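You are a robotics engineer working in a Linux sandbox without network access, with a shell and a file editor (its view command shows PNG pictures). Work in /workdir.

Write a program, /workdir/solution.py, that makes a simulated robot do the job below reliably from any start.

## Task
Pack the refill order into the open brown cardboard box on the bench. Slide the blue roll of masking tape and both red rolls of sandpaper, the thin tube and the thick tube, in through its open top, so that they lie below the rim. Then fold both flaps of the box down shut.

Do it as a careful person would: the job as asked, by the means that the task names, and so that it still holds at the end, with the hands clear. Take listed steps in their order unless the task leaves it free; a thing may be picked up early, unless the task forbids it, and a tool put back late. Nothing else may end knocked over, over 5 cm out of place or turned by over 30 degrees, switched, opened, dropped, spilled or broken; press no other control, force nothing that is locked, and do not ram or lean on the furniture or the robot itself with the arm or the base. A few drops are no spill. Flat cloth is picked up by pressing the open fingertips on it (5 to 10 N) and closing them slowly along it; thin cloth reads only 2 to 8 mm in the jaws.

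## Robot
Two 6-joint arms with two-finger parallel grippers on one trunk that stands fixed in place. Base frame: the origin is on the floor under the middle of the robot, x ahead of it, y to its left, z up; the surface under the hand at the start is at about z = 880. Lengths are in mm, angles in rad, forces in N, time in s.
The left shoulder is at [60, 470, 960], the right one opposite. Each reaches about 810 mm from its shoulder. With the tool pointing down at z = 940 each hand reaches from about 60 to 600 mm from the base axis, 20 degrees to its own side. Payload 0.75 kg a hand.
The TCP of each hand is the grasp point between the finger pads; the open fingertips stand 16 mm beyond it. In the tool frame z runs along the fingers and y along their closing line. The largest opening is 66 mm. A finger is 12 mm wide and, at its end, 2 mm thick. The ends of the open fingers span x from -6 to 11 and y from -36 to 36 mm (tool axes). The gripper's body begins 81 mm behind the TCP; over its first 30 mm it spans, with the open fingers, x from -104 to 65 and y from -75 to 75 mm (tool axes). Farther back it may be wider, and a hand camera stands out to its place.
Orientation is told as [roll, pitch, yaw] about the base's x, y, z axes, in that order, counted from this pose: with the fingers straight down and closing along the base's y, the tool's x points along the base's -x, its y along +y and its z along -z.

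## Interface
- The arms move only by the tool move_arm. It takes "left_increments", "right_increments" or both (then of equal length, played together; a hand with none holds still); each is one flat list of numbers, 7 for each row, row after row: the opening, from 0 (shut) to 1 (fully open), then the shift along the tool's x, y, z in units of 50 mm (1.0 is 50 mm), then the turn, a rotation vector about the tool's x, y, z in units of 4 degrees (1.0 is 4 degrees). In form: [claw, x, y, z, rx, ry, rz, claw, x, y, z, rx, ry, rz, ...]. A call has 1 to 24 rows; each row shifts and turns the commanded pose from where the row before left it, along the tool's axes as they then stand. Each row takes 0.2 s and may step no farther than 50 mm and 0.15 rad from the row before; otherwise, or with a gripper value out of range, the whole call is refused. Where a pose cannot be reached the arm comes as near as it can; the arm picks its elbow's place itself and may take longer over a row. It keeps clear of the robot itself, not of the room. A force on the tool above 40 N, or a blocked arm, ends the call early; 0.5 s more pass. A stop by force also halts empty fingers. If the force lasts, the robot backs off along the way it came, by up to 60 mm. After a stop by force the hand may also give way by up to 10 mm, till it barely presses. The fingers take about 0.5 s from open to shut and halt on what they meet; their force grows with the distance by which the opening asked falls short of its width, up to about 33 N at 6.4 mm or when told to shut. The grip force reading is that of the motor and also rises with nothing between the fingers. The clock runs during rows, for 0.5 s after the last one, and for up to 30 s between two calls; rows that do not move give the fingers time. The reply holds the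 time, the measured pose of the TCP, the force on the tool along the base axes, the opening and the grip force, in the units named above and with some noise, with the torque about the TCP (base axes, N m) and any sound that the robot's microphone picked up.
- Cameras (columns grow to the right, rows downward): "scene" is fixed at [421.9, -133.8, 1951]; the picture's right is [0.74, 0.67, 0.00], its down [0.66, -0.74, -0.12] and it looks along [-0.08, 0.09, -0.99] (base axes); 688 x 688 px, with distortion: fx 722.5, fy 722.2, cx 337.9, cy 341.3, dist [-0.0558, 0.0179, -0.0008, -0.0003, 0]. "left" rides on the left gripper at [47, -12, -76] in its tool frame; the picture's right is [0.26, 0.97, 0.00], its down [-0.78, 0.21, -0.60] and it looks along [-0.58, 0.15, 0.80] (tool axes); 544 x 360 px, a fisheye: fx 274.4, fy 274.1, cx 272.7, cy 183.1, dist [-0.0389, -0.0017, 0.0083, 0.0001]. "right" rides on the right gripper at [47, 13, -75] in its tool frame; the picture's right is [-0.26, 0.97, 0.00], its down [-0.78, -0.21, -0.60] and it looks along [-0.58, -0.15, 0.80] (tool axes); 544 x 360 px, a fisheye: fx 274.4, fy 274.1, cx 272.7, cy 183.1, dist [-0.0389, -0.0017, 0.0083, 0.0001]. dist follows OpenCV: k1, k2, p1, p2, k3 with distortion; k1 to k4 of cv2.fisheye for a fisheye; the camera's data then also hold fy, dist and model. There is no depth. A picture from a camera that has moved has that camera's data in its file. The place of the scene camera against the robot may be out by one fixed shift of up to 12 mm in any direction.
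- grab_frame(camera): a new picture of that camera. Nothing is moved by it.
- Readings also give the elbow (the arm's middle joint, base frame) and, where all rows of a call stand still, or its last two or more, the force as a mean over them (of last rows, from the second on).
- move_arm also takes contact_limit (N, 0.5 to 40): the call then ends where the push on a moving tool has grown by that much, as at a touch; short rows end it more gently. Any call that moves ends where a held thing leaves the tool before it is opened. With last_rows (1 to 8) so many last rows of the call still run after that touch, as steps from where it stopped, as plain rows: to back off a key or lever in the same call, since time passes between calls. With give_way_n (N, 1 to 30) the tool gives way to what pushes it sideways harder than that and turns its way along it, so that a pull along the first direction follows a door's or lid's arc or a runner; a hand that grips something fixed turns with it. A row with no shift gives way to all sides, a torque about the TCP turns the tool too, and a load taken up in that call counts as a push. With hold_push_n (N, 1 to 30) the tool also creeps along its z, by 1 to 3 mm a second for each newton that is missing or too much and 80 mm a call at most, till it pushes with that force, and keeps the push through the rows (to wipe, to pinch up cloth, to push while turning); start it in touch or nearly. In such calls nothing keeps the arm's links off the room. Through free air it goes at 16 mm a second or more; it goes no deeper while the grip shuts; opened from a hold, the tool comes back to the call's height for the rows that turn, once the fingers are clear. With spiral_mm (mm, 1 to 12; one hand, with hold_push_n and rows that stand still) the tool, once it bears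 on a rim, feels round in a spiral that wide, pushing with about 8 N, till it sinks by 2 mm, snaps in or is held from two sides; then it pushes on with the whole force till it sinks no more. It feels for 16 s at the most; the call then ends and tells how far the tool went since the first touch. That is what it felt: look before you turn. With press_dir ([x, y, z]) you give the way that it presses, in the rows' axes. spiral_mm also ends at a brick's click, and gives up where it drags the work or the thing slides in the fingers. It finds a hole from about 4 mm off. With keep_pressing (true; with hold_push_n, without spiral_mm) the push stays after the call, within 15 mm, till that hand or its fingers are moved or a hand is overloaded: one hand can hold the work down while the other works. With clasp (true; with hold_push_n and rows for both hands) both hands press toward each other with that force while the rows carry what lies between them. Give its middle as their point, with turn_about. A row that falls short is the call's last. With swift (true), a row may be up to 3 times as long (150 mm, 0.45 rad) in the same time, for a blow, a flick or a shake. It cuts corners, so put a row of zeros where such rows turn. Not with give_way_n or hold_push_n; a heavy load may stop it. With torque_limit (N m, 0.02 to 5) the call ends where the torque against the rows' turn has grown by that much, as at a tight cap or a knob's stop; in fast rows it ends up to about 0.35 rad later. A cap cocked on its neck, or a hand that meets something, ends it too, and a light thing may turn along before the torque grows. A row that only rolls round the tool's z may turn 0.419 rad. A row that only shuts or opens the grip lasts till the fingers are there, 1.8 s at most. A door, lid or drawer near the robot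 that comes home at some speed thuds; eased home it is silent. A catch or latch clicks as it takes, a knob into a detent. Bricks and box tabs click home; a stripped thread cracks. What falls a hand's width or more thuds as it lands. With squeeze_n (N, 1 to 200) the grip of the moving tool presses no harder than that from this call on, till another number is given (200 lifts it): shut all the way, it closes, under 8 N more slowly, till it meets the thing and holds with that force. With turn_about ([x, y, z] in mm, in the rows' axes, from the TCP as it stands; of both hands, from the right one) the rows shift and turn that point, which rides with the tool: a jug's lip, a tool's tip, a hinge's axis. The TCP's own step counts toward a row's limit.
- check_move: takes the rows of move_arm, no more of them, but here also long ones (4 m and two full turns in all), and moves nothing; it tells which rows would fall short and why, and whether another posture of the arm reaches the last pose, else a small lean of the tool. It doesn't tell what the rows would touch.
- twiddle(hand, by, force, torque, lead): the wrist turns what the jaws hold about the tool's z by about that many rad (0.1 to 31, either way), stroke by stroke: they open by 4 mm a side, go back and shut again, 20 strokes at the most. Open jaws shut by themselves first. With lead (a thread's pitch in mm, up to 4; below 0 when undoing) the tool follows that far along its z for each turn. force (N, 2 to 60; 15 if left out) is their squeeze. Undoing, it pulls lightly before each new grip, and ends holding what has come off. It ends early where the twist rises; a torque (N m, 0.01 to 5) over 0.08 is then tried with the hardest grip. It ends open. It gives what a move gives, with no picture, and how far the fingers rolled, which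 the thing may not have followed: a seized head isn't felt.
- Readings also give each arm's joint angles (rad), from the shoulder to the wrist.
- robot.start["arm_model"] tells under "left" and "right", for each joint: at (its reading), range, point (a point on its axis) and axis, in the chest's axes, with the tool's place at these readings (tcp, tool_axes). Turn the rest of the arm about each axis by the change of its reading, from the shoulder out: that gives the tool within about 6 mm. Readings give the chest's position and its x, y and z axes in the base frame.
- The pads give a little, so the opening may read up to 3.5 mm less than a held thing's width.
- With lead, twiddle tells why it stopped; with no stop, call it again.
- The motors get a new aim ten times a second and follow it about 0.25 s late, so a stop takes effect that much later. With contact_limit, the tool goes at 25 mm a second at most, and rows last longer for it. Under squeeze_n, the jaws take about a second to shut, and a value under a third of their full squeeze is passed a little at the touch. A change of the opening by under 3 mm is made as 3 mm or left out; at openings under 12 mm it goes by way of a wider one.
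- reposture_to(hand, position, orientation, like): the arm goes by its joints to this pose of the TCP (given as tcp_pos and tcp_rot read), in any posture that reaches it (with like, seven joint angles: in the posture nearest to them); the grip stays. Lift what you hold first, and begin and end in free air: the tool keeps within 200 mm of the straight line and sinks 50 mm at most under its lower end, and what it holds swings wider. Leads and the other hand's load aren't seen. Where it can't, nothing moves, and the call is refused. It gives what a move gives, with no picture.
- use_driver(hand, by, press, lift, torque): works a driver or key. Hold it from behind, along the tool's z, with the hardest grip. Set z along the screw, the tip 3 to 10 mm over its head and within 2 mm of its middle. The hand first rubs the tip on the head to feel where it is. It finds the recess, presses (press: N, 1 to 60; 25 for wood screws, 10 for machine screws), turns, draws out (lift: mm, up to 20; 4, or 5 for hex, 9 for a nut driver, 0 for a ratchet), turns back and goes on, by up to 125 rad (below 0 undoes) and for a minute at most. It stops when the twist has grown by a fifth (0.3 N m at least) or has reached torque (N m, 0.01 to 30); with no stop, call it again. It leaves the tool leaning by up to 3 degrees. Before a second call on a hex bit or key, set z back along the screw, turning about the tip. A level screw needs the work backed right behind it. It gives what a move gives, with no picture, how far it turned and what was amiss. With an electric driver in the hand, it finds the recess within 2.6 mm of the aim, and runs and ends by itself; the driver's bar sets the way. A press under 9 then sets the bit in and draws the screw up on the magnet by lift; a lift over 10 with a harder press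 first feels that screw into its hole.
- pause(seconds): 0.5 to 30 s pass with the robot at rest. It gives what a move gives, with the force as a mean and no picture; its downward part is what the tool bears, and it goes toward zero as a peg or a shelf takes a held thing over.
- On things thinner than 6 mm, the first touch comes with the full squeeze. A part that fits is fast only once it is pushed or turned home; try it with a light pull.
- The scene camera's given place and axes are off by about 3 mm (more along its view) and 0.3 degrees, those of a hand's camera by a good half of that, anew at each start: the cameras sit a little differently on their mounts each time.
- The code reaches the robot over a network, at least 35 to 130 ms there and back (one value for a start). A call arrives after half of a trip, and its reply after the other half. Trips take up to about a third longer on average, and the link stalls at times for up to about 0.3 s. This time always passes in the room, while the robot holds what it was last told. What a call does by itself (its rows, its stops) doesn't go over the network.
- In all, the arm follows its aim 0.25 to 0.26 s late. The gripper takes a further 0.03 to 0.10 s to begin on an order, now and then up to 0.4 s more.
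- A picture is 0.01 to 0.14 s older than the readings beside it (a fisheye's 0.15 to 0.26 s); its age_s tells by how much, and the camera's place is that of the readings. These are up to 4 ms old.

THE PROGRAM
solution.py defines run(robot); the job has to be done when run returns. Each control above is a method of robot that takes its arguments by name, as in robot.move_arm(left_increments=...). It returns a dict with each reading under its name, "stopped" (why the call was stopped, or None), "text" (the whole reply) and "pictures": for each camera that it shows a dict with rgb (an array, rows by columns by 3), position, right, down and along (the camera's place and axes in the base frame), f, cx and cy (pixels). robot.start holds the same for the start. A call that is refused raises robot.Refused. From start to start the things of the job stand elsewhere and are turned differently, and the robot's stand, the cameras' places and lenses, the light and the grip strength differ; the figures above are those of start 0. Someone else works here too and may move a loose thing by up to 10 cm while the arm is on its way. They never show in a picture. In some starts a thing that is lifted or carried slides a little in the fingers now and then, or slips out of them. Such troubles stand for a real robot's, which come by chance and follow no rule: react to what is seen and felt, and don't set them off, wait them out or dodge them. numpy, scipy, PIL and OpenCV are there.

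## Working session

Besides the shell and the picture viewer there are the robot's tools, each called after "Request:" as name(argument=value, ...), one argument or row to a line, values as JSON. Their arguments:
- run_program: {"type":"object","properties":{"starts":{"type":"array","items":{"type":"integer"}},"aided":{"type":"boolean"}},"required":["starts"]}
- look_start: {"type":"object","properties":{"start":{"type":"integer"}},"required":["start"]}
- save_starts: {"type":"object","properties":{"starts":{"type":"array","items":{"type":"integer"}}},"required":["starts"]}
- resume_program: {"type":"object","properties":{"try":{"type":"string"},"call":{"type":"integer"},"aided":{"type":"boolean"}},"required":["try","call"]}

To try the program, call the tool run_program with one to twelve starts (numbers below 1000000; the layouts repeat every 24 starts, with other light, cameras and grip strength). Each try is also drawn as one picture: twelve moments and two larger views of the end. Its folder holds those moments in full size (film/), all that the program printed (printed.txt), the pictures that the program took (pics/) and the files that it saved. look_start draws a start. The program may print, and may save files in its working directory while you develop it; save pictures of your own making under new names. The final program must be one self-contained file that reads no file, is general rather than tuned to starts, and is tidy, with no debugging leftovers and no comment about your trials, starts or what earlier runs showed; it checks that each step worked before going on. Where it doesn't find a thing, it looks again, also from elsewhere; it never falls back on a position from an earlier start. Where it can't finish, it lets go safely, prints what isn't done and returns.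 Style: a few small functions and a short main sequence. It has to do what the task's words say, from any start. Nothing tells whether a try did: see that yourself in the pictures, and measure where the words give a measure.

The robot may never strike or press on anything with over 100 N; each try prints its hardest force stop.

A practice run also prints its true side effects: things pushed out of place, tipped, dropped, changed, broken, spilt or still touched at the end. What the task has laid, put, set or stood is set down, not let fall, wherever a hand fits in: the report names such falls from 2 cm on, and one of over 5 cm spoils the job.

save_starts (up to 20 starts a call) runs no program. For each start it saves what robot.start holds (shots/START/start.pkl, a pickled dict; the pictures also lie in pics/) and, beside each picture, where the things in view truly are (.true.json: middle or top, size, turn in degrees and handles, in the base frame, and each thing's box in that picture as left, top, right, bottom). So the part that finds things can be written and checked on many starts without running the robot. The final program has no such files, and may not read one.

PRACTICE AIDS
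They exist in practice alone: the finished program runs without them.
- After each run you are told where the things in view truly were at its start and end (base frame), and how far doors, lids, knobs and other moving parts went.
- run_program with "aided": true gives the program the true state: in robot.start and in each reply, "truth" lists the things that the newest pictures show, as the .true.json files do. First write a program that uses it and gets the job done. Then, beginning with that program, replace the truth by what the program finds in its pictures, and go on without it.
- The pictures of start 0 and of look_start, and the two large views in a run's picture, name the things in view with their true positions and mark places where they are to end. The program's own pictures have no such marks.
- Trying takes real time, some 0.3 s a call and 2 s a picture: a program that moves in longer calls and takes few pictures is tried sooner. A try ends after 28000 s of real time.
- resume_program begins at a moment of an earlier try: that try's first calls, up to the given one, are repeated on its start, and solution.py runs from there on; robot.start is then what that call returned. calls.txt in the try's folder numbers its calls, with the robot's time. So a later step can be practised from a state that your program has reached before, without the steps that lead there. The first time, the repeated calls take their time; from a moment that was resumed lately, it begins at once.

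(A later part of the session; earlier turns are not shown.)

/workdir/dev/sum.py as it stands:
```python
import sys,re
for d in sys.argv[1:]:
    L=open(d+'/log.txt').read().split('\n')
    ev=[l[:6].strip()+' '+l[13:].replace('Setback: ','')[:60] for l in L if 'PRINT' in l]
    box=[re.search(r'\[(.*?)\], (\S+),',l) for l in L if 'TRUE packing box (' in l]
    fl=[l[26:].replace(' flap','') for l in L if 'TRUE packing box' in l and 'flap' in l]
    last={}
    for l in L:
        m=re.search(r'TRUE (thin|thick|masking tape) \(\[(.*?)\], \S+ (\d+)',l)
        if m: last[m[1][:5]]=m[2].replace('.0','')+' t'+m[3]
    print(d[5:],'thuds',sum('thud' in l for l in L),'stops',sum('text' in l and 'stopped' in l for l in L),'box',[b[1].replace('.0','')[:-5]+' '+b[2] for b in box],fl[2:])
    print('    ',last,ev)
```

Request:
run_program(
  starts=[33,35,37,39,40,41,42,44,45,47],
  aided=true,
)

```text
start 33: the program ran to its end; ended at 830 s after 283 calls; force stops 0; side effects: none; picture: runs/017_start33/film.png
truly, at the start (base frame, mm): sanding sleeve middle [490.0, -247.0, 893.0], turned 0.0 degrees; packing box inside top [520.0, 20.0, 884.0], turned -90.0 degrees; sanding sleeve middle [544.0, -232.0, 937.0], turned 113.0 degrees; masking tape middle [449.0, 309.0, 892.0], turned 157.0 degrees; packing box front flap middle [398.0, 20.0, 1028.0], turned to 115.0 degrees (shut 0.0, open 200.0); packing box back flap middle [619.0, 20.0, 1032.0], turned to 88.0 degrees (shut 0.0, open 200.0); packing box middle [520.0, 20.0, 930.0], turned -90.0 degrees
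truly, at the end (base frame, mm): sanding sleeve middle [573.0, 0.0, 897.0], turned -5.0 degrees; sanding sleeve middle [532.0, 56.0, 929.0], turned 1.0 degrees; masking tape middle [485.0, 34.0, 896.0], turned 31.0 degrees; packing box front flap middle [468.0, 19.0, 982.0], turned to -0.0 degrees (shut 0.0, open 200.0); packing box back flap middle [570.0, 20.0, 982.0], turned to -0.0 degrees (shut 0.0, open 200.0); grimy cabinet lock middle [409.0, 540.0, 890.0], turned -88.0 degrees; grimy cabinet lock middle [479.0, 540.0, 890.0], turned -90.0 degrees; ultrasonic bath start button middle [527.0, 510.0, 916.0], slid to -0.0 (shut 0.0, open 4.0); shop scale tare button middle [531.0, -630.0, 944.0], slid to -0.0 (shut 0.0, open 2.0); finishing room light switch middle [50.0, -795.0, 1301.0], turned to 50.0 degrees (shut 0.0, open 50.0)
truly, parts that move: packing box front flap turns from 0 (shut) to 200 (open) degrees: 115 at the start, -0 to 115.1 on the way, -0 at the end; packing box back flap turns from 0 (shut) to 200 (open) degrees: 88 at the start, -0 to 88 on the way, -0 at the end; ultrasonic bath start button slides from 0 (shut) to 4 (open) mm: -0 at the start, -0 to -0 on the way, -0 at the end; foam drawer slides from 0 (shut) to 357 (open) mm: 0 at the start, 0 to 0 on the way, 0 at the end; shop scale tare button slides from 0 (shut) to 2 (open) mm: -0 at the start, -0 to -0 on the way, -0 at the end; finishing room light switch turns from 0 (shut) to 50 (open) degrees: 50 at the start, 50 to 50 on the way, 50 at the end; polisher mop turns from 0 (shut) to 360 (open) degrees: -0 at the start, -0 to -0 on the way, -0 at the end
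Setback: something is in the way of the right hand.
Done: all three things are in the box and both flaps are shut.

start 35: the program ran to its end; ended at 688 s after 237 calls; force stops 0; side effects: none; picture: runs/017_start35/film.png
truly, at the start (base frame, mm): sanding sleeve middle [490.0, -247.0, 893.0], turned 0.0 degrees; packing box inside top [520.0, 20.0, 884.0], turned -90.0 degrees; sanding sleeve middle [706.0, -281.0, 937.0], turned 94.0 degrees; masking tape middle [479.0, 271.0, 892.0], turned -148.0 degrees; packing box front flap middle [398.0, 20.0, 1028.0], turned to 115.0 degrees (shut 0.0, open 200.0); packing box back flap middle [619.0, 20.0, 1032.0], turned to 88.0 degrees (shut 0.0, open 200.0); shop scale tare button middle [531.0, -630.0, 944.0], slid to -0.0 (shut 0.0, open 2.0); packing box middle [520.0, 20.0, 930.0], turned -90.0 degrees; shop scale middle [675.0, -570.0, 1090.0], turned -90.0 degrees
truly, at the end (base frame, mm): sanding sleeve middle [488.0, 29.0, 904.0], turned 44.0 degrees; masking tape middle [535.0, 87.0, 896.0], turned -151.0 degrees; packing box front flap middle [467.0, 21.0, 982.0], turned to -0.0 degrees (shut 0.0, open 200.0); packing box back flap middle [569.0, 21.0, 982.0], turned to -0.0 degrees (shut 0.0, open 200.0); grimy cabinet lock middle [409.0, 540.0, 890.0], turned -88.0 degrees; grimy cabinet lock middle [479.0, 540.0, 890.0], turned -90.0 degrees; shop scale tare button middle [531.0, -630.0, 944.0], slid to -0.0 (shut 0.0, open 2.0)
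truly, parts that move: packing box front flap turns from 0 (shut) to 200 (open) degrees: 115 at the start, -0 to 115 on the way, -0 at the end; packing box back flap turns from 0 (shut) to 200 (open) degrees: 88 at the start, -0 to 88 on the way, -0 at the end; shop scale tare button slides from 0 (shut) to 2 (open) mm: -0 at the start, -0 to -0 on the way, -0 at the end; foam drawer slides from 0 (shut) to 357 (open) mm: 0 at the start, 0 to 0 on the way, 0 at the end; ultrasonic bath start button slides from 0 (shut) to 4 (open) mm: -0 at the start, -0 to -0 on the way, -0 at the end; polisher mop turns from 0 (shut) to 360 (open) degrees: -0 at the start, -0 to -0 on the way, -0 at the end
Done: all three things are in the box and both flaps are shut.

start 37: the program ran to its end; ended at 708 s after 238 calls; force stops 0; side effects: none; picture: runs/017_start37/film.png
truly, at the start (base frame, mm): sanding sleeve middle [440.0, -297.0, 893.0], turned 0.0 degrees; packing box inside top [470.0, -30.0, 884.0], turned -90.0 degrees; sanding sleeve middle [620.0, -259.0, 937.0], turned 178.0 degrees; masking tape middle [464.0, 224.0, 892.0], turned -58.0 degrees; packing box front flap middle [348.0, -30.0, 1028.0], turned to 115.0 degrees (shut 0.0, open 200.0); packing box back flap middle [569.0, -30.0, 1032.0], turned to 88.0 degrees (shut 0.0, open 200.0); grimy cabinet lock middle [359.0, 490.0, 890.0], turned -88.0 degrees; grimy cabinet lock middle [429.0, 490.0, 890.0], turned -90.0 degrees; ultrasonic bath start button middle [477.0, 460.0, 916.0], slid to -0.0 (shut 0.0, open 4.0); tarnished brass finger plate middle [355.0, 690.0, 886.0], turned -94.0 degrees; packing box middle [470.0, -30.0, 930.0], turned -90.0 degrees; polisher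 mop middle [595.0, 681.0, 1050.0], turned to -0.0 degrees (shut 0.0, open 360.0)
truly, at the end (base frame, mm): sanding sleeve middle [497.0, -81.0, 897.0], turned -146.0 degrees; masking tape middle [506.0, 29.0, 896.0], turned -79.0 degrees; packing box front flap middle [419.0, -30.0, 982.0], turned to -0.0 degrees (shut 0.0, open 200.0); packing box back flap middle [521.0, -30.0, 982.0], turned to -0.0 degrees (shut 0.0, open 200.0); grimy cabinet lock middle [359.0, 490.0, 890.0], turned -88.0 degrees; grimy cabinet lock middle [429.0, 490.0, 890.0], turned -90.0 degrees; ultrasonic bath start button middle [477.0, 460.0, 916.0], slid to -0.0 (shut 0.0, open 4.0); shop scale tare button middle [481.0, -680.0, 944.0], slid to -0.0 (shut 0.0, open 2.0); shop scale middle [625.0, -620.0, 1090.0], turned -90.0 degrees
truly, parts that move: packing box front flap turns from 0 (shut) to 200 (open) degrees: 115 at the start, -0 to 115 on the way, -0 at the end; packing box back flap turns from 0 (shut) to 200 (open) degrees: 88 at the start, -0 to 88 on the way, -0 at the end; ultrasonic bath start button slides from 0 (shut) to 4 (open) mm: -0 at the start, -0 to -0 on the way, -0 at the end; polisher mop turns from 0 (shut) to 360 (open) degrees: -0 at the start, -0 to -0 on the way, -0 at the end; shop scale tare button slides from 0 (shut) to 2 (open) mm: -0 at the start, -0 to -0 on the way, -0 at the end; foam drawer slides from 0 (shut) to 357 (open) mm: 0 at the start, 0 to 0 on the way, 0 at the end; paper drawer slides from 0 (shut) to 357 (open) mm: 0 at the start, 0 to 0 on the way, 0 at the end
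Done: all three things are in the box and both flaps are shut.

start 39: the program ran to its end; ended at 732 s after 246 calls; force stops 0; side effects: none; picture: runs/017_start39/film.png
truly, at the start (base frame, mm): sanding sleeve middle [490.0, -247.0, 893.0], turned 0.0 degrees; packing box inside top [520.0, 20.0, 884.0], turned -90.0 degrees; sanding sleeve middle [639.0, -239.0, 937.0], turned -97.0 degrees; masking tape middle [473.0, 309.0, 892.0], turned -89.0 degrees; packing box front flap middle [398.0, 20.0, 1028.0], turned to 115.0 degrees (shut 0.0, open 200.0); packing box back flap middle [619.0, 20.0, 1032.0], turned to 88.0 degrees (shut 0.0, open 200.0); packing box middle [520.0, 20.0, 930.0], turned -90.0 degrees
truly, at the end (base frame, mm): sanding sleeve middle [582.0, -22.0, 897.0], turned 5.0 degrees; sanding sleeve middle [532.0, -25.0, 904.0], turned 170.0 degrees; masking tape middle [482.0, 81.0, 896.0], turned 138.0 degrees; packing box front flap middle [464.0, 20.0, 982.0], turned to -0.0 degrees (shut 0.0, open 200.0); packing box back flap middle [566.0, 19.0, 982.0], turned to -0.0 degrees (shut 0.0, open 200.0); grimy cabinet lock middle [409.0, 540.0, 890.0], turned -88.0 degrees; grimy cabinet lock middle [479.0, 540.0, 890.0], turned -90.0 degrees; ultrasonic bath start button middle [527.0, 510.0, 916.0], slid to -0.0 (shut 0.0, open 4.0); shop scale tare button middle [531.0, -630.0, 944.0], slid to -0.0 (shut 0.0, open 2.0); tarnished brass finger plate middle [405.0, 740.0, 886.0], turned -94.0 degrees; shop scale middle [675.0, -570.0, 1090.0], turned -90.0 degrees
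truly, parts that move: packing box front flap turns from 0 (shut) to 200 (open) degrees: 115 at the start, -0 to 115.1 on the way, -0 at the end; packing box back flap turns from 0 (shut) to 200 (open) degrees: 88 at the start, -0 to 88 on the way, -0 at the end; ultrasonic bath start button slides from 0 (shut) to 4 (open) mm: -0 at the start, -0 to -0 on the way, -0 at the end; foam drawer slides from 0 (shut) to 357 (open) mm: 0 at the start, 0 to 0 on the way, 0 at the end; shop scale tare button slides from 0 (shut) to 2 (open) mm: -0 at the start, -0 to -0 on the way, -0 at the end; polisher mop turns from 0 (shut) to 360 (open) degrees: -0 at the start, -0 to -0 on the way, -0 at the end
Done: all three things are in the box and both flaps are shut.

start 40: the program ran to its end; ended at 778 s after 259 calls; force stops 0; side effects: none; picture: runs/017_start40/film.png
truly, at the start (base frame, mm): sanding sleeve middle [440.0, -197.0, 893.0], turned 0.0 degrees; packing box inside top [470.0, 70.0, 884.0], turned -90.0 degrees; sanding sleeve middle [595.0, -266.0, 937.0], turned -14.0 degrees; masking tape middle [412.0, 297.0, 892.0], turned 42.0 degrees; packing box front flap middle [348.0, 70.0, 1028.0], turned to 115.0 degrees (shut 0.0, open 200.0); packing box back flap middle [569.0, 70.0, 1032.0], turned to 88.0 degrees (shut 0.0, open 200.0); packing box middle [470.0, 70.0, 930.0], turned -90.0 degrees
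truly, at the end (base frame, mm): sanding sleeve middle [510.0, 13.0, 897.0], turned -33.0 degrees; sanding sleeve middle [441.0, 73.0, 904.0], turned 24.0 degrees; masking tape middle [507.0, 133.0, 896.0], turned 119.0 degrees; packing box front flap middle [419.0, 70.0, 982.0], turned to -0.0 degrees (shut 0.0, open 200.0); packing box back flap middle [521.0, 70.0, 982.0], turned to -0.0 degrees (shut 0.0, open 200.0); grimy cabinet lock middle [359.0, 590.0, 890.0], turned -88.0 degrees; shop scale tare button middle [481.0, -580.0, 944.0], slid to -0.0 (shut 0.0, open 2.0); ultrasonic bath start button middle [477.0, 560.0, 916.0], slid to -0.0 (shut 0.0, open 4.0); grimy cabinet lock middle [429.0, 590.0, 890.0], turned -90.0 degrees; shop scale middle [625.0, -520.0, 1090.0], turned -90.0 degrees
truly, parts that move: packing box front flap turns from 0 (shut) to 200 (open) degrees: 115 at the start, -0 to 115 on the way, -0 at the end; packing box back flap turns from 0 (shut) to 200 (open) degrees: 88 at the start, -0 to 88 on the way, -0 at the end; ultrasonic bath start button slides from 0 (shut) to 4 (open) mm: -0 at the start, -0 to -0 on the way, -0 at the end; polisher mop turns from 0 (shut) to 360 (open) degrees: -0 at the start, -0 to -0 on the way, -0 at the end; shop scale tare button slides from 0 (shut) to 2 (open) mm: -0 at the start, -0 to -0 on the way, -0 at the end; foam drawer slides from 0 (shut) to 357 (open) mm: 0 at the start, 0 to 0 on the way, 0 at the end; paper drawer slides from 0 (shut) to 357 (open) mm: 0 at the start, 0 to 0 on the way, 0 at the end
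Setback: the roll of masking tape is no longer where it was.
Done: all three things are in the box and both flaps are shut.

start 41: the program ran to its end; ended at 706 s after 231 calls; force stops 0; side effects: none; picture: runs/017_start41/film.png
truly, at the start (base frame, mm): sanding sleeve middle [440.0, -197.0, 893.0], turned 0.0 degrees; packing box inside top [470.0, 70.0, 884.0], turned -90.0 degrees; sanding sleeve middle [625.0, -140.0, 937.0], turned -174.0 degrees; masking tape middle [421.0, 405.0, 892.0], turned 44.0 degrees; packing box front flap middle [348.0, 70.0, 1028.0], turned to 115.0 degrees (shut 0.0, open 200.0); packing box back flap middle [569.0, 70.0, 1032.0], turned to 88.0 degrees (shut 0.0, open 200.0); shop scale tare button middle [481.0, -580.0, 944.0], slid to -0.0 (shut 0.0, open 2.0); packing box middle [470.0, 70.0, 930.0], turned -90.0 degrees; shop scale middle [625.0, -520.0, 1090.0], turned -90.0 degrees
truly, at the end (base frame, mm): sanding sleeve middle [505.0, 14.0, 897.0], turned -31.0 degrees; masking tape middle [506.0, 130.0, 896.0], turned 37.0 degrees; packing box front flap middle [419.0, 70.0, 982.0], turned to -0.0 degrees (shut 0.0, open 200.0); packing box back flap middle [521.0, 70.0, 982.0], turned to -0.0 degrees (shut 0.0, open 200.0); grimy cabinet lock middle [359.0, 590.0, 890.0], turned -88.0 degrees; shop scale tare button middle [481.0, -580.0, 944.0], slid to -0.0 (shut 0.0, open 2.0); ultrasonic bath start button middle [477.0, 560.0, 916.0], slid to -0.0 (shut 0.0, open 4.0); grimy cabinet lock middle [429.0, 590.0, 890.0], turned -90.0 degrees; shop scale middle [625.0, -520.0, 1090.0], turned -90.0 degrees; tarnished brass finger plate middle [355.0, 790.0, 886.0], turned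 -94.0 degrees
truly, parts that move: packing box front flap turns from 0 (shut) to 200 (open) degrees: 115 at the start, -0 to 115 on the way, -0 at the end; packing box back flap turns from 0 (shut) to 200 (open) degrees: 88 at the start, -0 to 88 on the way, -0 at the end; shop scale tare button slides from 0 (shut) to 2 (open) mm: -0 at the start, -0 to -0 on the way, -0 at the end; ultrasonic bath start button slides from 0 (shut) to 4 (open) mm: -0 at the start, -0 to -0 on the way, -0 at the end; polisher mop turns from 0 (shut) to 360 (open) degrees: -0 at the start, -0 to -0 on the way, -0 at the end; foam drawer slides from 0 (shut) to 357 (open) mm: 0 at the start, 0 to 0 on the way, 0 at the end; paper drawer slides from 0 (shut) to 357 (open) mm: 0 at the start, 0 to 0 on the way, 0 at the end
Done: all three things are in the box and both flaps are shut.

start 42: the program ran to its end; ended at 695 s after 230 calls; force stops 0; side effects: none; picture: runs/017_start42/film.png
truly, at the start (base frame, mm): sanding sleeve middle [440.0, -197.0, 893.0], turned 0.0 degrees; packing box inside top [470.0, 70.0, 884.0], turned -90.0 degrees; sanding sleeve middle [525.0, -102.0, 937.0], turned -103.0 degrees; masking tape middle [374.0, 322.0, 892.0], turned -162.0 degrees; packing box front flap middle [348.0, 70.0, 1028.0], turned to 115.0 degrees (shut 0.0, open 200.0); packing box back flap middle [569.0, 70.0, 1032.0], turned to 88.0 degrees (shut 0.0, open 200.0); shop scale tare button middle [481.0, -580.0, 944.0], slid to -0.0 (shut 0.0, open 2.0); packing box middle [470.0, 70.0, 930.0], turned -90.0 degrees; shop scale middle [625.0, -520.0, 1090.0], turned -90.0 degrees
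truly, at the end (base frame, mm): sanding sleeve middle [508.0, 14.0, 897.0], turned -33.0 degrees; masking tape middle [498.0, 128.0, 896.0], turned -60.0 degrees; packing box front flap middle [416.0, 72.0, 982.0], turned to -0.0 degrees (shut 0.0, open 200.0); packing box back flap middle [518.0, 72.0, 982.0], turned to -0.0 degrees (shut 0.0, open 200.0); grimy cabinet lock middle [359.0, 590.0, 890.0], turned -88.0 degrees; shop scale tare button middle [481.0, -580.0, 944.0], slid to -0.0 (shut 0.0, open 2.0); grimy cabinet lock middle [429.0, 590.0, 890.0], turned -90.0 degrees; shop scale middle [625.0, -520.0, 1090.0], turned -90.0 degrees
truly, parts that move: packing box front flap turns from 0 (shut) to 200 (open) degrees: 115 at the start, -0 to 115 on the way, -0 at the end; packing box back flap turns from 0 (shut) to 200 (open) degrees: 88 at the start, -0 to 88 on the way, -0 at the end; shop scale tare button slides from 0 (shut) to 2 (open) mm: -0 at the start, -0 to -0 on the way, -0 at the end; polisher mop turns from 0 (shut) to 360 (open) degrees: -0 at the start, -0 to -0 on the way, -0 at the end; foam drawer slides from 0 (shut) to 357 (open) mm: 0 at the start, 0 to 0 on the way, 0 at the end; paper drawer slides from 0 (shut) to 357 (open) mm: 0 at the start, 0 to 0 on the way, 0 at the end; ultrasonic bath start button slides from 0 (shut) to 4 (open) mm: -0 at the start, -0 to -0 on the way, -0 at the end
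Done: all three things are in the box and both flaps are shut.

start 44: the program ran to its end; ended at 737 s after 245 calls; force stops 0; side effects: none; picture: runs/017_start44/film.png
truly, at the start (base frame, mm): sanding sleeve middle [490.0, -247.0, 893.0], turned 0.0 degrees; packing box inside top [520.0, 20.0, 884.0], turned -90.0 degrees; sanding sleeve middle [730.0, -195.0, 937.0], turned -167.0 degrees; masking tape middle [533.0, 225.0, 892.0], turned -50.0 degrees; packing box front flap middle [398.0, 20.0, 1028.0], turned to 115.0 degrees (shut 0.0, open 200.0); packing box back flap middle [619.0, 20.0, 1032.0], turned to 88.0 degrees (shut 0.0, open 200.0); packing box middle [520.0, 20.0, 930.0], turned -90.0 degrees
truly, at the end (base frame, mm): sanding sleeve middle [560.0, -36.0, 897.0], turned -28.0 degrees; packing box inside top [519.0, 20.0, 884.0], turned -90.0 degrees; sanding sleeve middle [497.0, -17.0, 904.0], turned 7.0 degrees; masking tape middle [553.0, 80.0, 896.0], turned -61.0 degrees; packing box front flap middle [468.0, 19.0, 982.0], turned to -0.0 degrees (shut 0.0, open 200.0); packing box back flap middle [570.0, 20.0, 982.0], turned to -0.0 degrees (shut 0.0, open 200.0); grimy cabinet lock middle [409.0, 540.0, 890.0], turned -88.0 degrees; grimy cabinet lock middle [479.0, 540.0, 890.0], turned -90.0 degrees; ultrasonic bath start button middle [527.0, 510.0, 916.0], slid to -0.0 (shut 0.0, open 4.0); shop scale tare button middle [531.0, -630.0, 944.0], slid to -0.0 (shut 0.0, open 2.0); tarnished brass finger plate middle [405.0, 740.0, 886.0], turned -94.0 degrees; finishing room light switch middle [50.0, -795.0, 1301.0], turned to 50.0 degrees (shut 0.0, open 50.0)
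truly, parts that move: packing box front flap turns from 0 (shut) to 200 (open) degrees: 115 at the start, -0 to 115 on the way, -0 at the end; packing box back flap turns from 0 (shut) to 200 (open) degrees: 88 at the start, -0 to 88 on the way, -0 at the end; ultrasonic bath start button slides from 0 (shut) to 4 (open) mm: -0 at the start, -0 to -0 on the way, -0 at the end; shop scale tare button slides from 0 (shut) to 2 (open) mm: -0 at the start, -0 to -0 on the way, -0 at the end; foam drawer slides from 0 (shut) to 357 (open) mm: 0 at the start, 0 to 0 on the way, 0 at the end; finishing room light switch turns from 0 (shut) to 50 (open) degrees: 50 at the start, 50 to 50 on the way, 50 at the end; polisher mop turns from 0 (shut) to 360 (open) degrees: -0 at the start, -0 to -0 on the way, -0 at the end
Done: all three things are in the box and both flaps are shut.

start 45: the program ran to its end; ended at 689 s after 234 calls; force stops 0; side effects: none; picture: runs/017_start45/film.png
truly, at the start (base frame, mm): sanding sleeve middle [440.0, -197.0, 893.0], turned 0.0 degrees; packing box inside top [470.0, 70.0, 884.0], turned -90.0 degrees; sanding sleeve middle [637.0, -144.0, 937.0], turned 95.0 degrees; masking tape middle [419.0, 337.0, 892.0], turned 120.0 degrees; packing box front flap middle [348.0, 70.0, 1028.0], turned to 115.0 degrees (shut 0.0, open 200.0); packing box back flap middle [569.0, 70.0, 1032.0], turned to 88.0 degrees (shut 0.0, open 200.0); shop scale tare button middle [481.0, -580.0, 944.0], slid to -0.0 (shut 0.0, open 2.0); packing box middle [470.0, 70.0, 930.0], turned -90.0 degrees; shop scale middle [625.0, -520.0, 1090.0], turned -90.0 degrees
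truly, at the end (base frame, mm): sanding sleeve middle [510.0, 17.0, 897.0], turned -30.0 degrees; sanding sleeve middle [451.0, 73.0, 904.0], turned 27.0 degrees; masking tape middle [505.0, 132.0, 896.0], turned -162.0 degrees; packing box front flap middle [419.0, 70.0, 982.0], turned to -0.0 degrees (shut 0.0, open 200.0); packing box back flap middle [521.0, 70.0, 982.0], turned to -0.0 degrees (shut 0.0, open 200.0); grimy cabinet lock middle [359.0, 590.0, 890.0], turned -88.0 degrees; shop scale tare button middle [481.0, -580.0, 944.0], slid to -0.0 (shut 0.0, open 2.0); ultrasonic bath start button middle [477.0, 560.0, 916.0], slid to -0.0 (shut 0.0, open 4.0); grimy cabinet lock middle [429.0, 590.0, 890.0], turned -90.0 degrees; shop scale middle [625.0, -520.0, 1090.0], turned -90.0 degrees
truly, parts that move: packing box front flap turns from 0 (shut) to 200 (open) degrees: 115 at the start, -0 to 115 on the way, -0 at the end; packing box back flap turns from 0 (shut) to 200 (open) degrees: 88 at the start, -0 to 88 on the way, -0 at the end; shop scale tare button slides from 0 (shut) to 2 (open) mm: -0 at the start, -0 to -0 on the way, -0 at the end; ultrasonic bath start button slides from 0 (shut) to 4 (open) mm: -0 at the start, -0 to -0 on the way, -0 at the end; polisher mop turns from 0 (shut) to 360 (open) degrees: -0 at the start, -0 to -0 on the way, -0 at the end; foam drawer slides from 0 (shut) to 357 (open) mm: 0 at the start, 0 to 0 on the way, 0 at the end; paper drawer slides from 0 (shut) to 357 (open) mm: 0 at the start, 0 to 0 on the way, 0 at the end
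Done: all three things are in the box and both flaps are shut.

start 47: the program ran to its end; ended at 685 s after 235 calls; force stops 0; side effects: none; picture: runs/017_start47/film.png
truly, at the start (base frame, mm): sanding sleeve middle [440.0, -197.0, 893.0], turned 0.0 degrees; packing box inside top [470.0, 70.0, 884.0], turned -90.0 degrees; sanding sleeve middle [482.0, -103.0, 937.0], turned 86.0 degrees; masking tape middle [429.0, 389.0, 892.0], turned 86.0 degrees; packing box front flap middle [348.0, 70.0, 1028.0], turned to 115.0 degrees (shut 0.0, open 200.0); packing box back flap middle [569.0, 70.0, 1032.0], turned to 88.0 degrees (shut 0.0, open 200.0); shop scale tare button middle [481.0, -580.0, 944.0], slid to -0.0 (shut 0.0, open 2.0); packing box middle [470.0, 70.0, 930.0], turned -90.0 degrees; shop scale middle [625.0, -520.0, 1090.0], turned -90.0 degrees
truly, at the end (base frame, mm): sanding sleeve middle [504.0, 11.0, 897.0], turned -34.0 degrees; masking tape middle [501.0, 127.0, 896.0], turned 60.0 degrees; packing box front flap middle [416.0, 73.0, 982.0], turned to -0.0 degrees (shut 0.0, open 200.0); packing box back flap middle [518.0, 73.0, 982.0], turned to -0.0 degrees (shut 0.0, open 200.0); grimy cabinet lock middle [359.0, 590.0, 890.0], turned -88.0 degrees; shop scale tare button middle [481.0, -580.0, 944.0], slid to -0.0 (shut 0.0, open 2.0); ultrasonic bath start button middle [477.0, 560.0, 916.0], slid to -0.0 (shut 0.0, open 4.0); grimy cabinet lock middle [429.0, 590.0, 890.0], turned -90.0 degrees; shop scale middle [625.0, -520.0, 1090.0], turned -90.0 degrees
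truly, parts that move: packing box front flap turns from 0 (shut) to 200 (open) degrees: 115 at the start, -0 to 115 on the way, -0 at the end; packing box back flap turns from 0 (shut) to 200 (open) degrees: 88 at the start, -0 to 88 on the way, -0 at the end; shop scale tare button slides from 0 (shut) to 2 (open) mm: -0 at the start, -0 to -0 on the way, -0 at the end; ultrasonic bath start button slides from 0 (shut) to 4 (open) mm: -0 at the start, -0 to -0 on the way, -0 at the end; polisher mop turns from 0 (shut) to 360 (open) degrees: -0 at the start, -0 to -0 on the way, -0 at the end; foam drawer slides from 0 (shut) to 357 (open) mm: 0 at the start, 0 to 0 on the way, 0 at the end; paper drawer slides from 0 (shut) to 357 (open) mm: 0 at the start, 0 to 0 on the way, 0 at the end
Done: all three things are in the box and both flaps are shut.
```

```bash
cd /workdir; python dev/sum.py runs/017_start* | cut -c1-220; awk '/== pack the thick/{f=1} f' runs/017_start33/log.txt | grep -v "  cal \|box pic" | cut -c1-210 | head -90
```

```text
017_start33 thuds 1 stops 0 box ['520, 20 -90.0', '519, 20 -90.0'] ['front 115.1', 'front -0.0', 'back -0.0']
     {'thin': '573, 0, 897 t90', 'thick': '532, 56, 929 t90', 'maski': '485, 34, 896 t0'} ['430.6 something is in the way of the right hand.', '830.5 Done: all three things are in the box and both flaps are shu']
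017_start35 thuds 2 stops 0 box ['520, 20 -90.0', '518, 21 -90.0'] ['front -0.0', 'back -0.0']
     {'thin': '557, -30, 897 t90', 'thick': '488, 29, 904 t90', 'maski': '535, 87, 896 t0'} ['687.9 Done: all three things are in the box and both flaps are shu']
017_start37 thuds 1 stops 0 box ['470, -30 -90.0'] ['front -0.0', 'back -0.0']
     {'thin': '497, -81, 897 t90', 'thick': '427, -58, 904 t90', 'maski': '506, 29, 896 t0'} ['707.5 Done: all three things are in the box and both flaps are shu']
017_start39 thuds 2 stops 0 box ['520, 20 -90.0', '519, 20 -90.0', '515, 20 -91.0', '515, 20 -90.0'] ['front 115.1', 'front -0.0', 'back -0.0']
     {'thin': '582, -22, 897 t90', 'thick': '532, -25, 904 t90', 'maski': '482, 81, 896 t0'} ['732.2 Done: all three things are in the box and both flaps are shu']
017_start40 thuds 1 stops 0 box ['470, 70 -90.0'] ['front -0.0', 'back -0.0']
     {'thin': '510, 13, 897 t90', 'thick': '441, 73, 904 t90', 'maski': '507, 133, 896 t0'} ['112.1 the roll of masking tape is no longer where it was.', '777.6 Done: all three things are in the box and both flaps are sh
017_start41 thuds 1 stops 0 box ['470, 70 -90.0'] ['front -0.0', 'back -0.0']
     {'thin': '505, 14, 897 t90', 'thick': '430, 79, 904 t90', 'maski': '506, 130, 896 t0'} ['705.7 Done: all three things are in the box and both flaps are shu']
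017_start42 thuds 1 stops 0 box ['470, 70 -90.0', '467, 72 -90.0'] ['front -0.0', 'back -0.0']
     {'thin': '508, 14, 897 t90', 'thick': '436, 28, 904 t90', 'maski': '498, 128, 896 t0'} ['694.9 Done: all three things are in the box and both flaps are shu']
017_start44 thuds 1 stops 0 box ['520, 20 -90.0', '521, 21 -90.0', '519, 20 -90.0'] ['front -0.0', 'back -0.0']
     {'thin': '560, -36, 897 t90', 'thick': '497, -17, 904 t90', 'maski': '553, 80, 896 t0'} ['736.8 Done: all three things are in the box and both flaps are shu']
017_start45 thuds 1 stops 0 box ['470, 70 -90.0', '471, 70 -90.0', '470, 70 -90.0'] ['front -0.0', 'back -0.0']
     {'thin': '510, 17, 897 t90', 'thick': '451, 73, 904 t90', 'maski': '505, 132, 896 t0'} ['688.4 Done: all three things are in the box and both flaps are shu']
017_start47 thuds 1 stops 0 box ['470, 70 -90.0', '468, 72 -90.0', '467, 72 -90.0', '467, 73 -90.0'] ['front -0.0', 'back -0.0']
     {'thin': '504, 11, 897 t90', 'thick': '433, 44, 904 t90', 'maski': '501, 127, 896 t0'} ['684.7 Done: all three things are in the box and both flaps are shu']
 352.5 == pack the thick sandpaper tube
 352.5 == line_up right the thick sandpaper tube
 352.5   plan thick r 1.98 at [-8.  50.1] [122.1 -34.4  34.3] -14.0 walls [37. 17. 15.] things -9 strain 0.00 pickcost 0.21 1.7s
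 373.4   grip r 66.0 65.5 0.1
 383.3   go r [ 453. -248. 1011.] err [-1.1 -2.3 -2.1] dq [ 0.1 -0.   0.4 -0.3  0.5  0.3] lag [ 0.2 -0.   0.2 -0.3  0.4  0.3] F [-0.5, -2.5, 3.5] gap 65.5 el 1.93
 384.4   refit pic 24 thick [ 549.  -229.7  932.5] axis [   0.   -0. -100.] by [ 1.9 -0.3 -5. ] [0. 0. 0.] matched 0.79 of 1.00 OK
 386.8   go r [ 501. -239.  995.] err [ 1.3 -0.5  2.7] dq [-0.1 -0.1 -0.5  1.1  0.2 -0.5] lag [ 0.4 -0.1  1.   0.8  0.6 -0.7] F [-10.7, -6.1, 0.0] gap 65.5 el 1.82
 387.8   refit pic 25 thick [ 546.8 -230.3  933. ] axis [   0.   -0. -100.] by [-2.2 -0.6  0.5] [0. 0. 0.] matched 0.77 of 1.00 OK
 390.2   go r [ 543. -232.  962.] err [-0.1 -1.3 -1.1] dq [-0.1  0.1  0.2 -1.2 -0.1  1.6] lag [ 0.4 -0.   1.2 -0.9  0.5  0.9] F [-12.5, -6.4, 2.9] gap 65.5 el 1.71
 391.4   go r [ 544. -232.  954.] err [ 1.4 -0.6 -1.4] dq [-0.3  0.2 -0.  -0.7 -0.5  0.5] lag [ 0.1  0.2  0.9 -0.9  0.1  0.8] F [-10.4, -6.5, 2.6] gap 65.5 el 1.71
 392.3   go r [ 544. -231.  950.] err [ 0.8 -0.1  0.3] dq [-0.2  0.1 -0.2  0.4 -0.5 -0.4] lag [ 0.   0.2  0.8 -0.4  0.1 -0.1] F [-9.4, -6.3, 2.6] gap 65.5 el 1.71
 393.3   go r [ 542. -228.  949.] err [-0.4  3.3  1.5] dq [ 0.2 -0.1 -0.2 -0.2 -0.5  0.8] lag [ 0.2  0.2  0.8 -1.1  0.1  1.1] F [-6.9, -7.3, 2.4] gap 65.5 el 1.71
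 396.2   grip r 0 37.4 12.6
 398.7   go r [ 543. -228.  992.] err [  1.5   0.8 -10.1] dq [-0.1  1.2 -0.1 -0.7 -0.1  0.6] lag [ 0.2  2.2  0.6 -0.9  0.2  0.8] F [6.8, 5.4, -3.4] gap 36.6 el 1.70
 411.4   go r [ 503.   44. 1142.] err [ 0.1 -0.1  1.5] dq [ 0.  -0.2  0.2 -0.3 -0.3 -1. ] lag [ 0.3 -0.   1.4 -0.7 -0.5 -0.2] F [-13.8, -12.1, -5.4] gap 36.6 el 0.37
 412.4   TRUE thick ([493.0, 56.0, 1143.0], 34.0, 90)
 412.4   refit pic 26 thick [ 495.6   55.  1141.8] axis [-54.  84.  -1.] by [-1.9  0.  -4.2] [-1.   2.1 -1.1] matched 0.67 of 0.97 OK
 412.4   plan thick r 1.61 at [-2.  46.5] [115.8 -30.1  12.9] 1.0 walls [40. 18. 17.] things -6 strain 0.00 pickcost 0.00 0.6s
 412.4   TRUE thick ([493.0, 56.0, 1142.0], 34.0, 90)
 412.4 == set_down right 
 419.0   go r [ 516.   51. 1083.] err [-2.5  0.4 -2. ] dq [ 0.2 -0.4  0.8 -0.2 -0.  -0.5] lag [ 0.3 -0.4  2.  -0.5 -0.9 -0.5] F [-13.2, -12.5, -2.8] gap 36.6 el 0.39
 420.8   go r [ 523.   55. 1035.] err [-0.6  0.8 -8.4] dq [ 0.   0.8 -0.4 -0.2  0.6 -0.1] lag [ 0.4  0.4  1.  -0.5 -0.2 -0.1] F [-25.9, -20.2, -8.2] gap 36.6 el 0.36
 422.6   go r [529.  57. 992.] err [ 2.  -0.5 -3.3] dq [-0.1  0.1  0.5 -0.2 -0.6 -0.2] lag [ 0.3  0.4  0.8 -0.5 -0.1 -0.2] F [2.5, 3.2, 4.9] gap 36.6 el 0.38
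 424.3   go r [528.  57. 956.] err [ 0.5 -1.5  2.4] dq [-0.1 -0.6  0.7  0.  -0.4 -0.4] lag [ 0.3 -0.2  1.7 -0.3 -0.9 -0.4] F [-10.7, -8.5, 1.2] gap 36.6 el 0.38
 425.9   go r [529.  57. 936.] err [ 1.7 -0.4  7.1] dq [-0.2 -0.4 -0.3  0.2 -0.  -0.3] lag [ 0.2 -0.6  1.5 -0.1 -0.5 -0.3] F [-24.6, -18.6, 2.6] gap 36.6 el 0.37
 426.9   go r [530.  58. 936.] err [2.2 0.  7. ] dq [-0.2 -0.2 -0.7  0.3  0.1 -0.2] lag [ 0.1 -0.8  1.1 -0.1 -0.4 -0.2] F [-15.5, -15.2, 7.6] gap 36.6 el 0.36
 428.2   go r [530.  58. 935.] err [ 3.1  0.7 16.9] dq [-0.3 -0.8 -0.5  1.  -0.2 -0.1] lag [-0.2 -1.7  0.3  0.6 -0.7 -0.1] F [-11.5, -12.1, 14.1] gap 36.6 el 0.36
 429.4   go r [531.  58. 935.] err [ 3.5  0.6 16.6] dq [-0.5 -0.8 -0.5  1.6 -0.3  0.1] lag [-0.7 -2.4 -0.2  1.1 -0.8  0.1] F [18.4, 9.2, 24.9] gap 36.6 el 0.36
 430.6   go r [530.  58. 935.] err [ 3.1  0.6 16.7] dq [-0.3 -1.1  0.1  1.2 -0.7  0.1] lag [-0.9 -3.3 -0.1  1.4 -1.2  0.1] F [-11.6, -14.1, 18.5] gap 36.3 el 0.37
 430.6 PRINT Setback: something is in the way of the right hand.
 430.6 == survey
 449.7   go r [ 286. -471. 1154.] err [-4.2 -2.6  2.3] dq [-0.  -0.6  0.1 -0.8  0.5  0.3] lag [ 0.4  1.1  0.   0.1 -0.4 -0.2] F [11.1, 0.5, 7.3] gap 34.8 el 1.45
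 449.7   TRUE thick ([299.0, -470.0, 1154.0], -75.0, 52)
 449.7   TRUE masking tape ([484.0, 30.0, 896.0], 31.0, 0)
 449.7   TRUE packing box front flap 115.1
 457.3   go l [ 453.  142. 1150.] err [ 2.2  0.4 -2.3] dq [ 0.2  0.4 -0.1  0.1 -0.1  0.3] lag [ 0.2 -0.   1.7  0.2 -0.3  0.4] F [-18.7, 13.0, -12.4] gap 29.6 el 0.62
 458.4   TRUE thick ([297.0, -470.0, 1154.0], -75.0, 52)
 465.1   go l [ 400.   89. 1149.] err [-1.6 -1.  -3.3] dq [-0.1 -0.   0.6 -0.1 -0.1  0.3] lag [ 0.1 -0.   0.9 -0.2 -0.3 -0.2] F [-2.1, 4.7, -0.7] gap 29.6 el 0.63
 466.1   TRUE thick ([296.0, -471.0, 1154.0], -75.0, 52)
 475.0   go l [ 288.  473. 1158.] err [-0.4 -1.3  3.8] dq [-0.3 -0.4 -0.4 -0.1  0.1 -0.7] lag [-0.5  0.7  0.4  0.1 -0.5 -0.3] F [10.3, -1.9, 7.8] gap 29.6 el 1.44
 482.1   go r [ 456.  -96. 1119.] err [  1.   13.1 -26. ] dq [ 1.   3.3 -0.9  0.1  0.5  0.6] lag [ 0.1  0.4  0.6 -0.7  0.5  0.3] F [-19.6, -15.2, -11.5] gap 34.8 el 0.55
 483.2   TRUE thick ([469.0, -92.0, 1119.0], -63.0, 63)
 483.2   refit pic 31 thick [ 471.6  -91.9 1120.2] axis [ 76.  47. -44.] by [-5.2  0.4 -6.3] [0.6 3.7 0.4] matched 0.63 of 0.98 OK
 492.5   go r [ 386.  -47. 1141.] err [  1.    8.5 -21.4] dq [ 0.4  2.5 -0.4 -0.3  0.5 -0. ] lag [ 0.2  0.3  0.4 -0.1  0.2  0.1] F [-5.0, -7.0, -1.8] gap 34.8 el 0.50
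 493.5   TRUE thick ([386.0, -31.0, 1143.0], 8.0, 61)
 493.5   refit pic 32 thick [ 388.9  -30.8 1140.8] axis [ 39.  78. -48.] by [-0.4 -0.6 -0. ] [ 1.9  2.2 -2. ] matched 0.57 of 0.96 OK
 504.2   go r [ 292. -468. 1152.] err [0.7 1.6 0.7] dq [ 0.1 -0.1 -0.   0.3 -0.4 -0.4] lag [ 0.5  1.   0.  -0.4 -0.2 -0.1] F [10.5, 0.8, 9.3] gap 34.8 el 1.45
 504.2   flaps [115.   87.5] -> [115.   87.5] 5 1.4s
 504.2   found roll  352.0 0.45 [490.5  30.  892.5] axis [  0.   0. 100.] [0.84, 0.7, 0.58, 0.05, 0.08] 8.6s
 504.2   found thin  352.0 0.45 [581.4   0.7 893. ] axis [  8. 100.   0.] [0.92, 0.91, 0.89, 0.0, 0.0] 8.6s
 504.2 == pack the thick sandpaper tube
 504.2   plan thick r 1.54 at [ 9.8 31.4] [ 88.9 -10.8   5.9] -19.0 walls [38. 18. 27.] things -6 strain 0.00 pickcost 0.00 2.0s
 529.7   go r [ 525.   30. 1105.] err [  6.3   2.6 -25.2] dq [-0.2  2.2 -0.1 -0.5 -0.   0.4] lag [ 0.   0.7  0.3 -0.8  0.5  0.6] F [-14.8, -12.3, -5.4] gap 34.8 el 0.37
 530.8   TRUE thick ([519.0, 43.0, 1115.0], -9.0, 100)
 530.8   refit pic 33 thick [ 523.3   42.3 1115.4] axis [ 2. 98. 19.] by [ 0.3 -1.4  0.9] [ 1.1 -0.1  1. ] matched 0.58 of 1.00 OK
 530.8   plan thick r 1.54 at [11.  32.8] [ 88.7 -11.9  15.4] -15.0 walls [37. 18. 26.] things -6 strain 0.00 pickcost 0.00 0.7s
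 530.8 == set_down right 
 536.3   go r [ 531.   37. 1060.] err [  4.    1.1 -16.4] dq [-0.1  1.2  0.4 -0.3 -0.5 -0.2] lag [ 0.1  0.4  0.8 -0.8  0.   0.3] F [-25.6, -20.5, -9.0] gap 34.8 el 0.38
 537.7   go r [ 531.   39. 1024.] err [ -0.4  -0.6 -11.5] dq [-0.1  0.4  0.9  0.1 -0.1 -0.8] lag [ 0.1  0.2  1.2 -0.4 -0.3 -0.2] F [-25.4, -19.5, -7.6] gap 34.8 el 0.39
 539.5   go r [534.  43. 985.] err [-0.6  0.4 -2. ] dq [ 0.1  0.5 -0.6 -0.   0.5 -0.7] lag [ 0.3  0.7  0.4 -0.5  0.2 -0.1] F [-26.2, -21.6, -5.9] gap 34.8 el 0.36
 541.2   go r [534.  42. 947.] err [-1.4 -0.5  1.4] dq [-0.1 -0.4  0.3  0.2  0.3 -0.9] lag [ 0.1  0.3  0.3 -0.3  0.1 -0.3] F [2.1, 2.6, 4.5] gap 34.8 el 0.38
 542.8   go r [534.  42. 921.] err [-0.7 -0.1  0. ] dq [-0.1 -0.1  0.2  0.3  0.  -0.4] lag [ 0.1  0.3  0.7 -0.2 -0.2 -0.4] F [-22.9, -17.4, 1.4] gap 34.8 el 0.37
 543.8   go r [534.  43. 921.] err [ 0.2  0.9 10.3] dq [-0.1 -0.6 -0.3  0.3  0.2  0. ] lag [ 0.1 -0.3  0.2 -0.2 -0.  -0. ] F [-7.5, -5.8, 9.0] gap 34.8 el 0.37
 544.7   go r [535.  43. 921.] err [ 0.5  1.1 10. ] dq [-0.2 -0.5 -0.5  0.7  0.2  0. ] lag [ 0.  -0.9 -0.1  0.2 -0.  -0. ] F [-17.0, -14.6, 10.2] gap 34.8 el 0.36
 545.9   go r [535.  44. 920.] err [1.4 2.2 9.9] dq [-0.2 -0.3 -0.6  0.9 -0.1  0. ] lag [-0.1 -1.2 -0.2  0.8 -0.3 -0. ] F [-16.0, -12.6, 11.5] gap 34.8 el 0.36
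 548.3   grip r 52.0 51.8 0.1
 552.1   go r [ 533.   39. 1041.] err [  4.7   0.8 -33.5] dq [ 0.   2.1  1.1 -0.9 -0.6  0.2] lag [ 0.2  3.1  0.6 -0.8 -0.   0.2] F [-0.9, -1.1, -8.0] gap 51.8 el 0.37
 552.1 == survey
 568.0   go r [ 290. -472. 1153.] err [-3.  -2.   1.9] dq [ 0.2 -0.7  0.3 -0.9  0.   0.5] lag [ 0.7  1.   0.  -0.3 -0.2  0. ] F [10.5, 0.8, 8.4] gap 51.8 el 1.45
 568.0   TRUE thick ([533.0, 57.0, 929.0], 0.0, 90)
 568.0   TRUE masking tape ([487.0, 34.0, 896.0], 31.0, 0)
 575.4   go l [ 451.  142. 1153.] err [-0.6  0.3  0.6] dq [-0.1  0.  -0.2  0.2  0.3  0.5] lag [-0.   0.   1.4  0.3  0.   0.2] F [-18.6, 12.7, -13.6] gap 29.6 el 0.62
 583.1   go l [ 403.   90. 1156.] err [ 0.9 -0.7  4.1] dq [ 0.   0.  -0.6  0.1 -0.2  0. ] lag [-0.   0.   0.8 -0.1 -0.2 -0.2] F [-2.6, 3.7, 0.2] gap 29.6 el 0.61
 593.0   go l [ 289.  474. 1154.] err [ 0.  -0.1 -0.4] dq [ 0.1  0.1  0.  -0.2  0.  -0. ] lag [-0.5  0.8  0.5  0.1 -0.5  0.1] F [11.0, -2.0, 8.7] gap 29.6 el 1.45
 599.7   go r [ 457. -105. 1130.] err [  1.6   4.6 -14.8] dq [ 0.1  1.2  0.8  0.5 -0.4 -0.5] lag [-0.   0.   1.5 -0.3  0.  -0.5] F [-19.5, -14.5, -12.5] gap 51.8 el 0.58
 609.5   go r [ 384.  -52. 1159.] err [-1.3  3.9 -3.1] dq [ 0.3  0.7 -0.5 -0.2  0.1 -0.2] lag [ 0.3  0.2  0.9 -0.3 -0.1  0.2] F [-4.4, -7.9, -3.2] gap 51.8 el 0.48
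 621.5   go r [ 292. -471. 1152.] err [-0.2 -0.2  0.5] dq [ 0.1 -0.  -0.2 -0.1  0.1  0.6] lag [ 0.7  1.  -0.1 -0.5  0.   0.1] F [10.4, 0.1, 8.4] gap 51.8 el 1.45
 621.5   flaps [115.   87.5] -> [115.   87.5] 5 1.7s
 621.5   found roll  352.0 0.45 [487.1  38.2 892.5] axis [  0.   0. 100.] [0.58, 0.44, 0.37, 0.52, 0.38] 19.2s
 621.5   found thin  352.0 0.45 [576.4   5.  893. ] axis [  8. 100.   0.] [0.83, 0.57, 0.58, 0.68, 0.64] 19.2s
 621.5   found thick 352.0 0.45 [554.3  57.8 900. ] axis [  2. 100.   0.] [0.7, 0.56, 0.54, 0.56, 0.64] 19.2s
 621.5 == fold 0
 621.5   foldplan l 0.19 [81.9 36.5] [-18.4  -0.7  50.6   8.9]
 621.5   foldplan r 0.24 [-73.1  36.9] [21.4 78.9 54.  17.9]
 646.0   grip l 0 0.0 25.9
 650.8   go l [ 339.  121. 1110.] err [-0.1 -3.1  1.2] dq [-0.3  0.5 -0.7 -0.   0.4 -0.5] lag [-0.3  0.5 -0.3 -0.1  0.4 -0.4] F [-1.4, 0.3, 5.0] gap 0.0 el 1.66
 653.7   go l [ 344.  116. 1073.] err [-0.   1.4 -0.4] dq [ 0.1 -0.2  0.1 -0.   0.2 -0.5] lag [-0.4  0.3 -0.1 -0.1  0.2 -0.4] F [-1.1, 1.1, 2.6] gap 0.0 el 1.68
 655.3   go l [ 347.  109. 1036.] err [-0.1  2.2 -1.4] dq [ 0.1 -0.1  0.2 -0.   0.2 -0.5] lag [-0.4  0.3  0.  -0.1  0.2 -0.4] F [-3.1, 3.5, 3.0] gap 0.0 el 1.68
 660.4   go l [ 485.  105. 1014.] err [-0.1 -0.5  1.5] dq [ 0.  -0.1 -0.  -0.1 -0.1 -1. ] lag [-0.4  0.2  1.4  0.  -0.5 -0.6] F [-21.0, 19.7, -10.1] gap 0.0 el 0.59
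 664.4   text move_arm heard: thud
```

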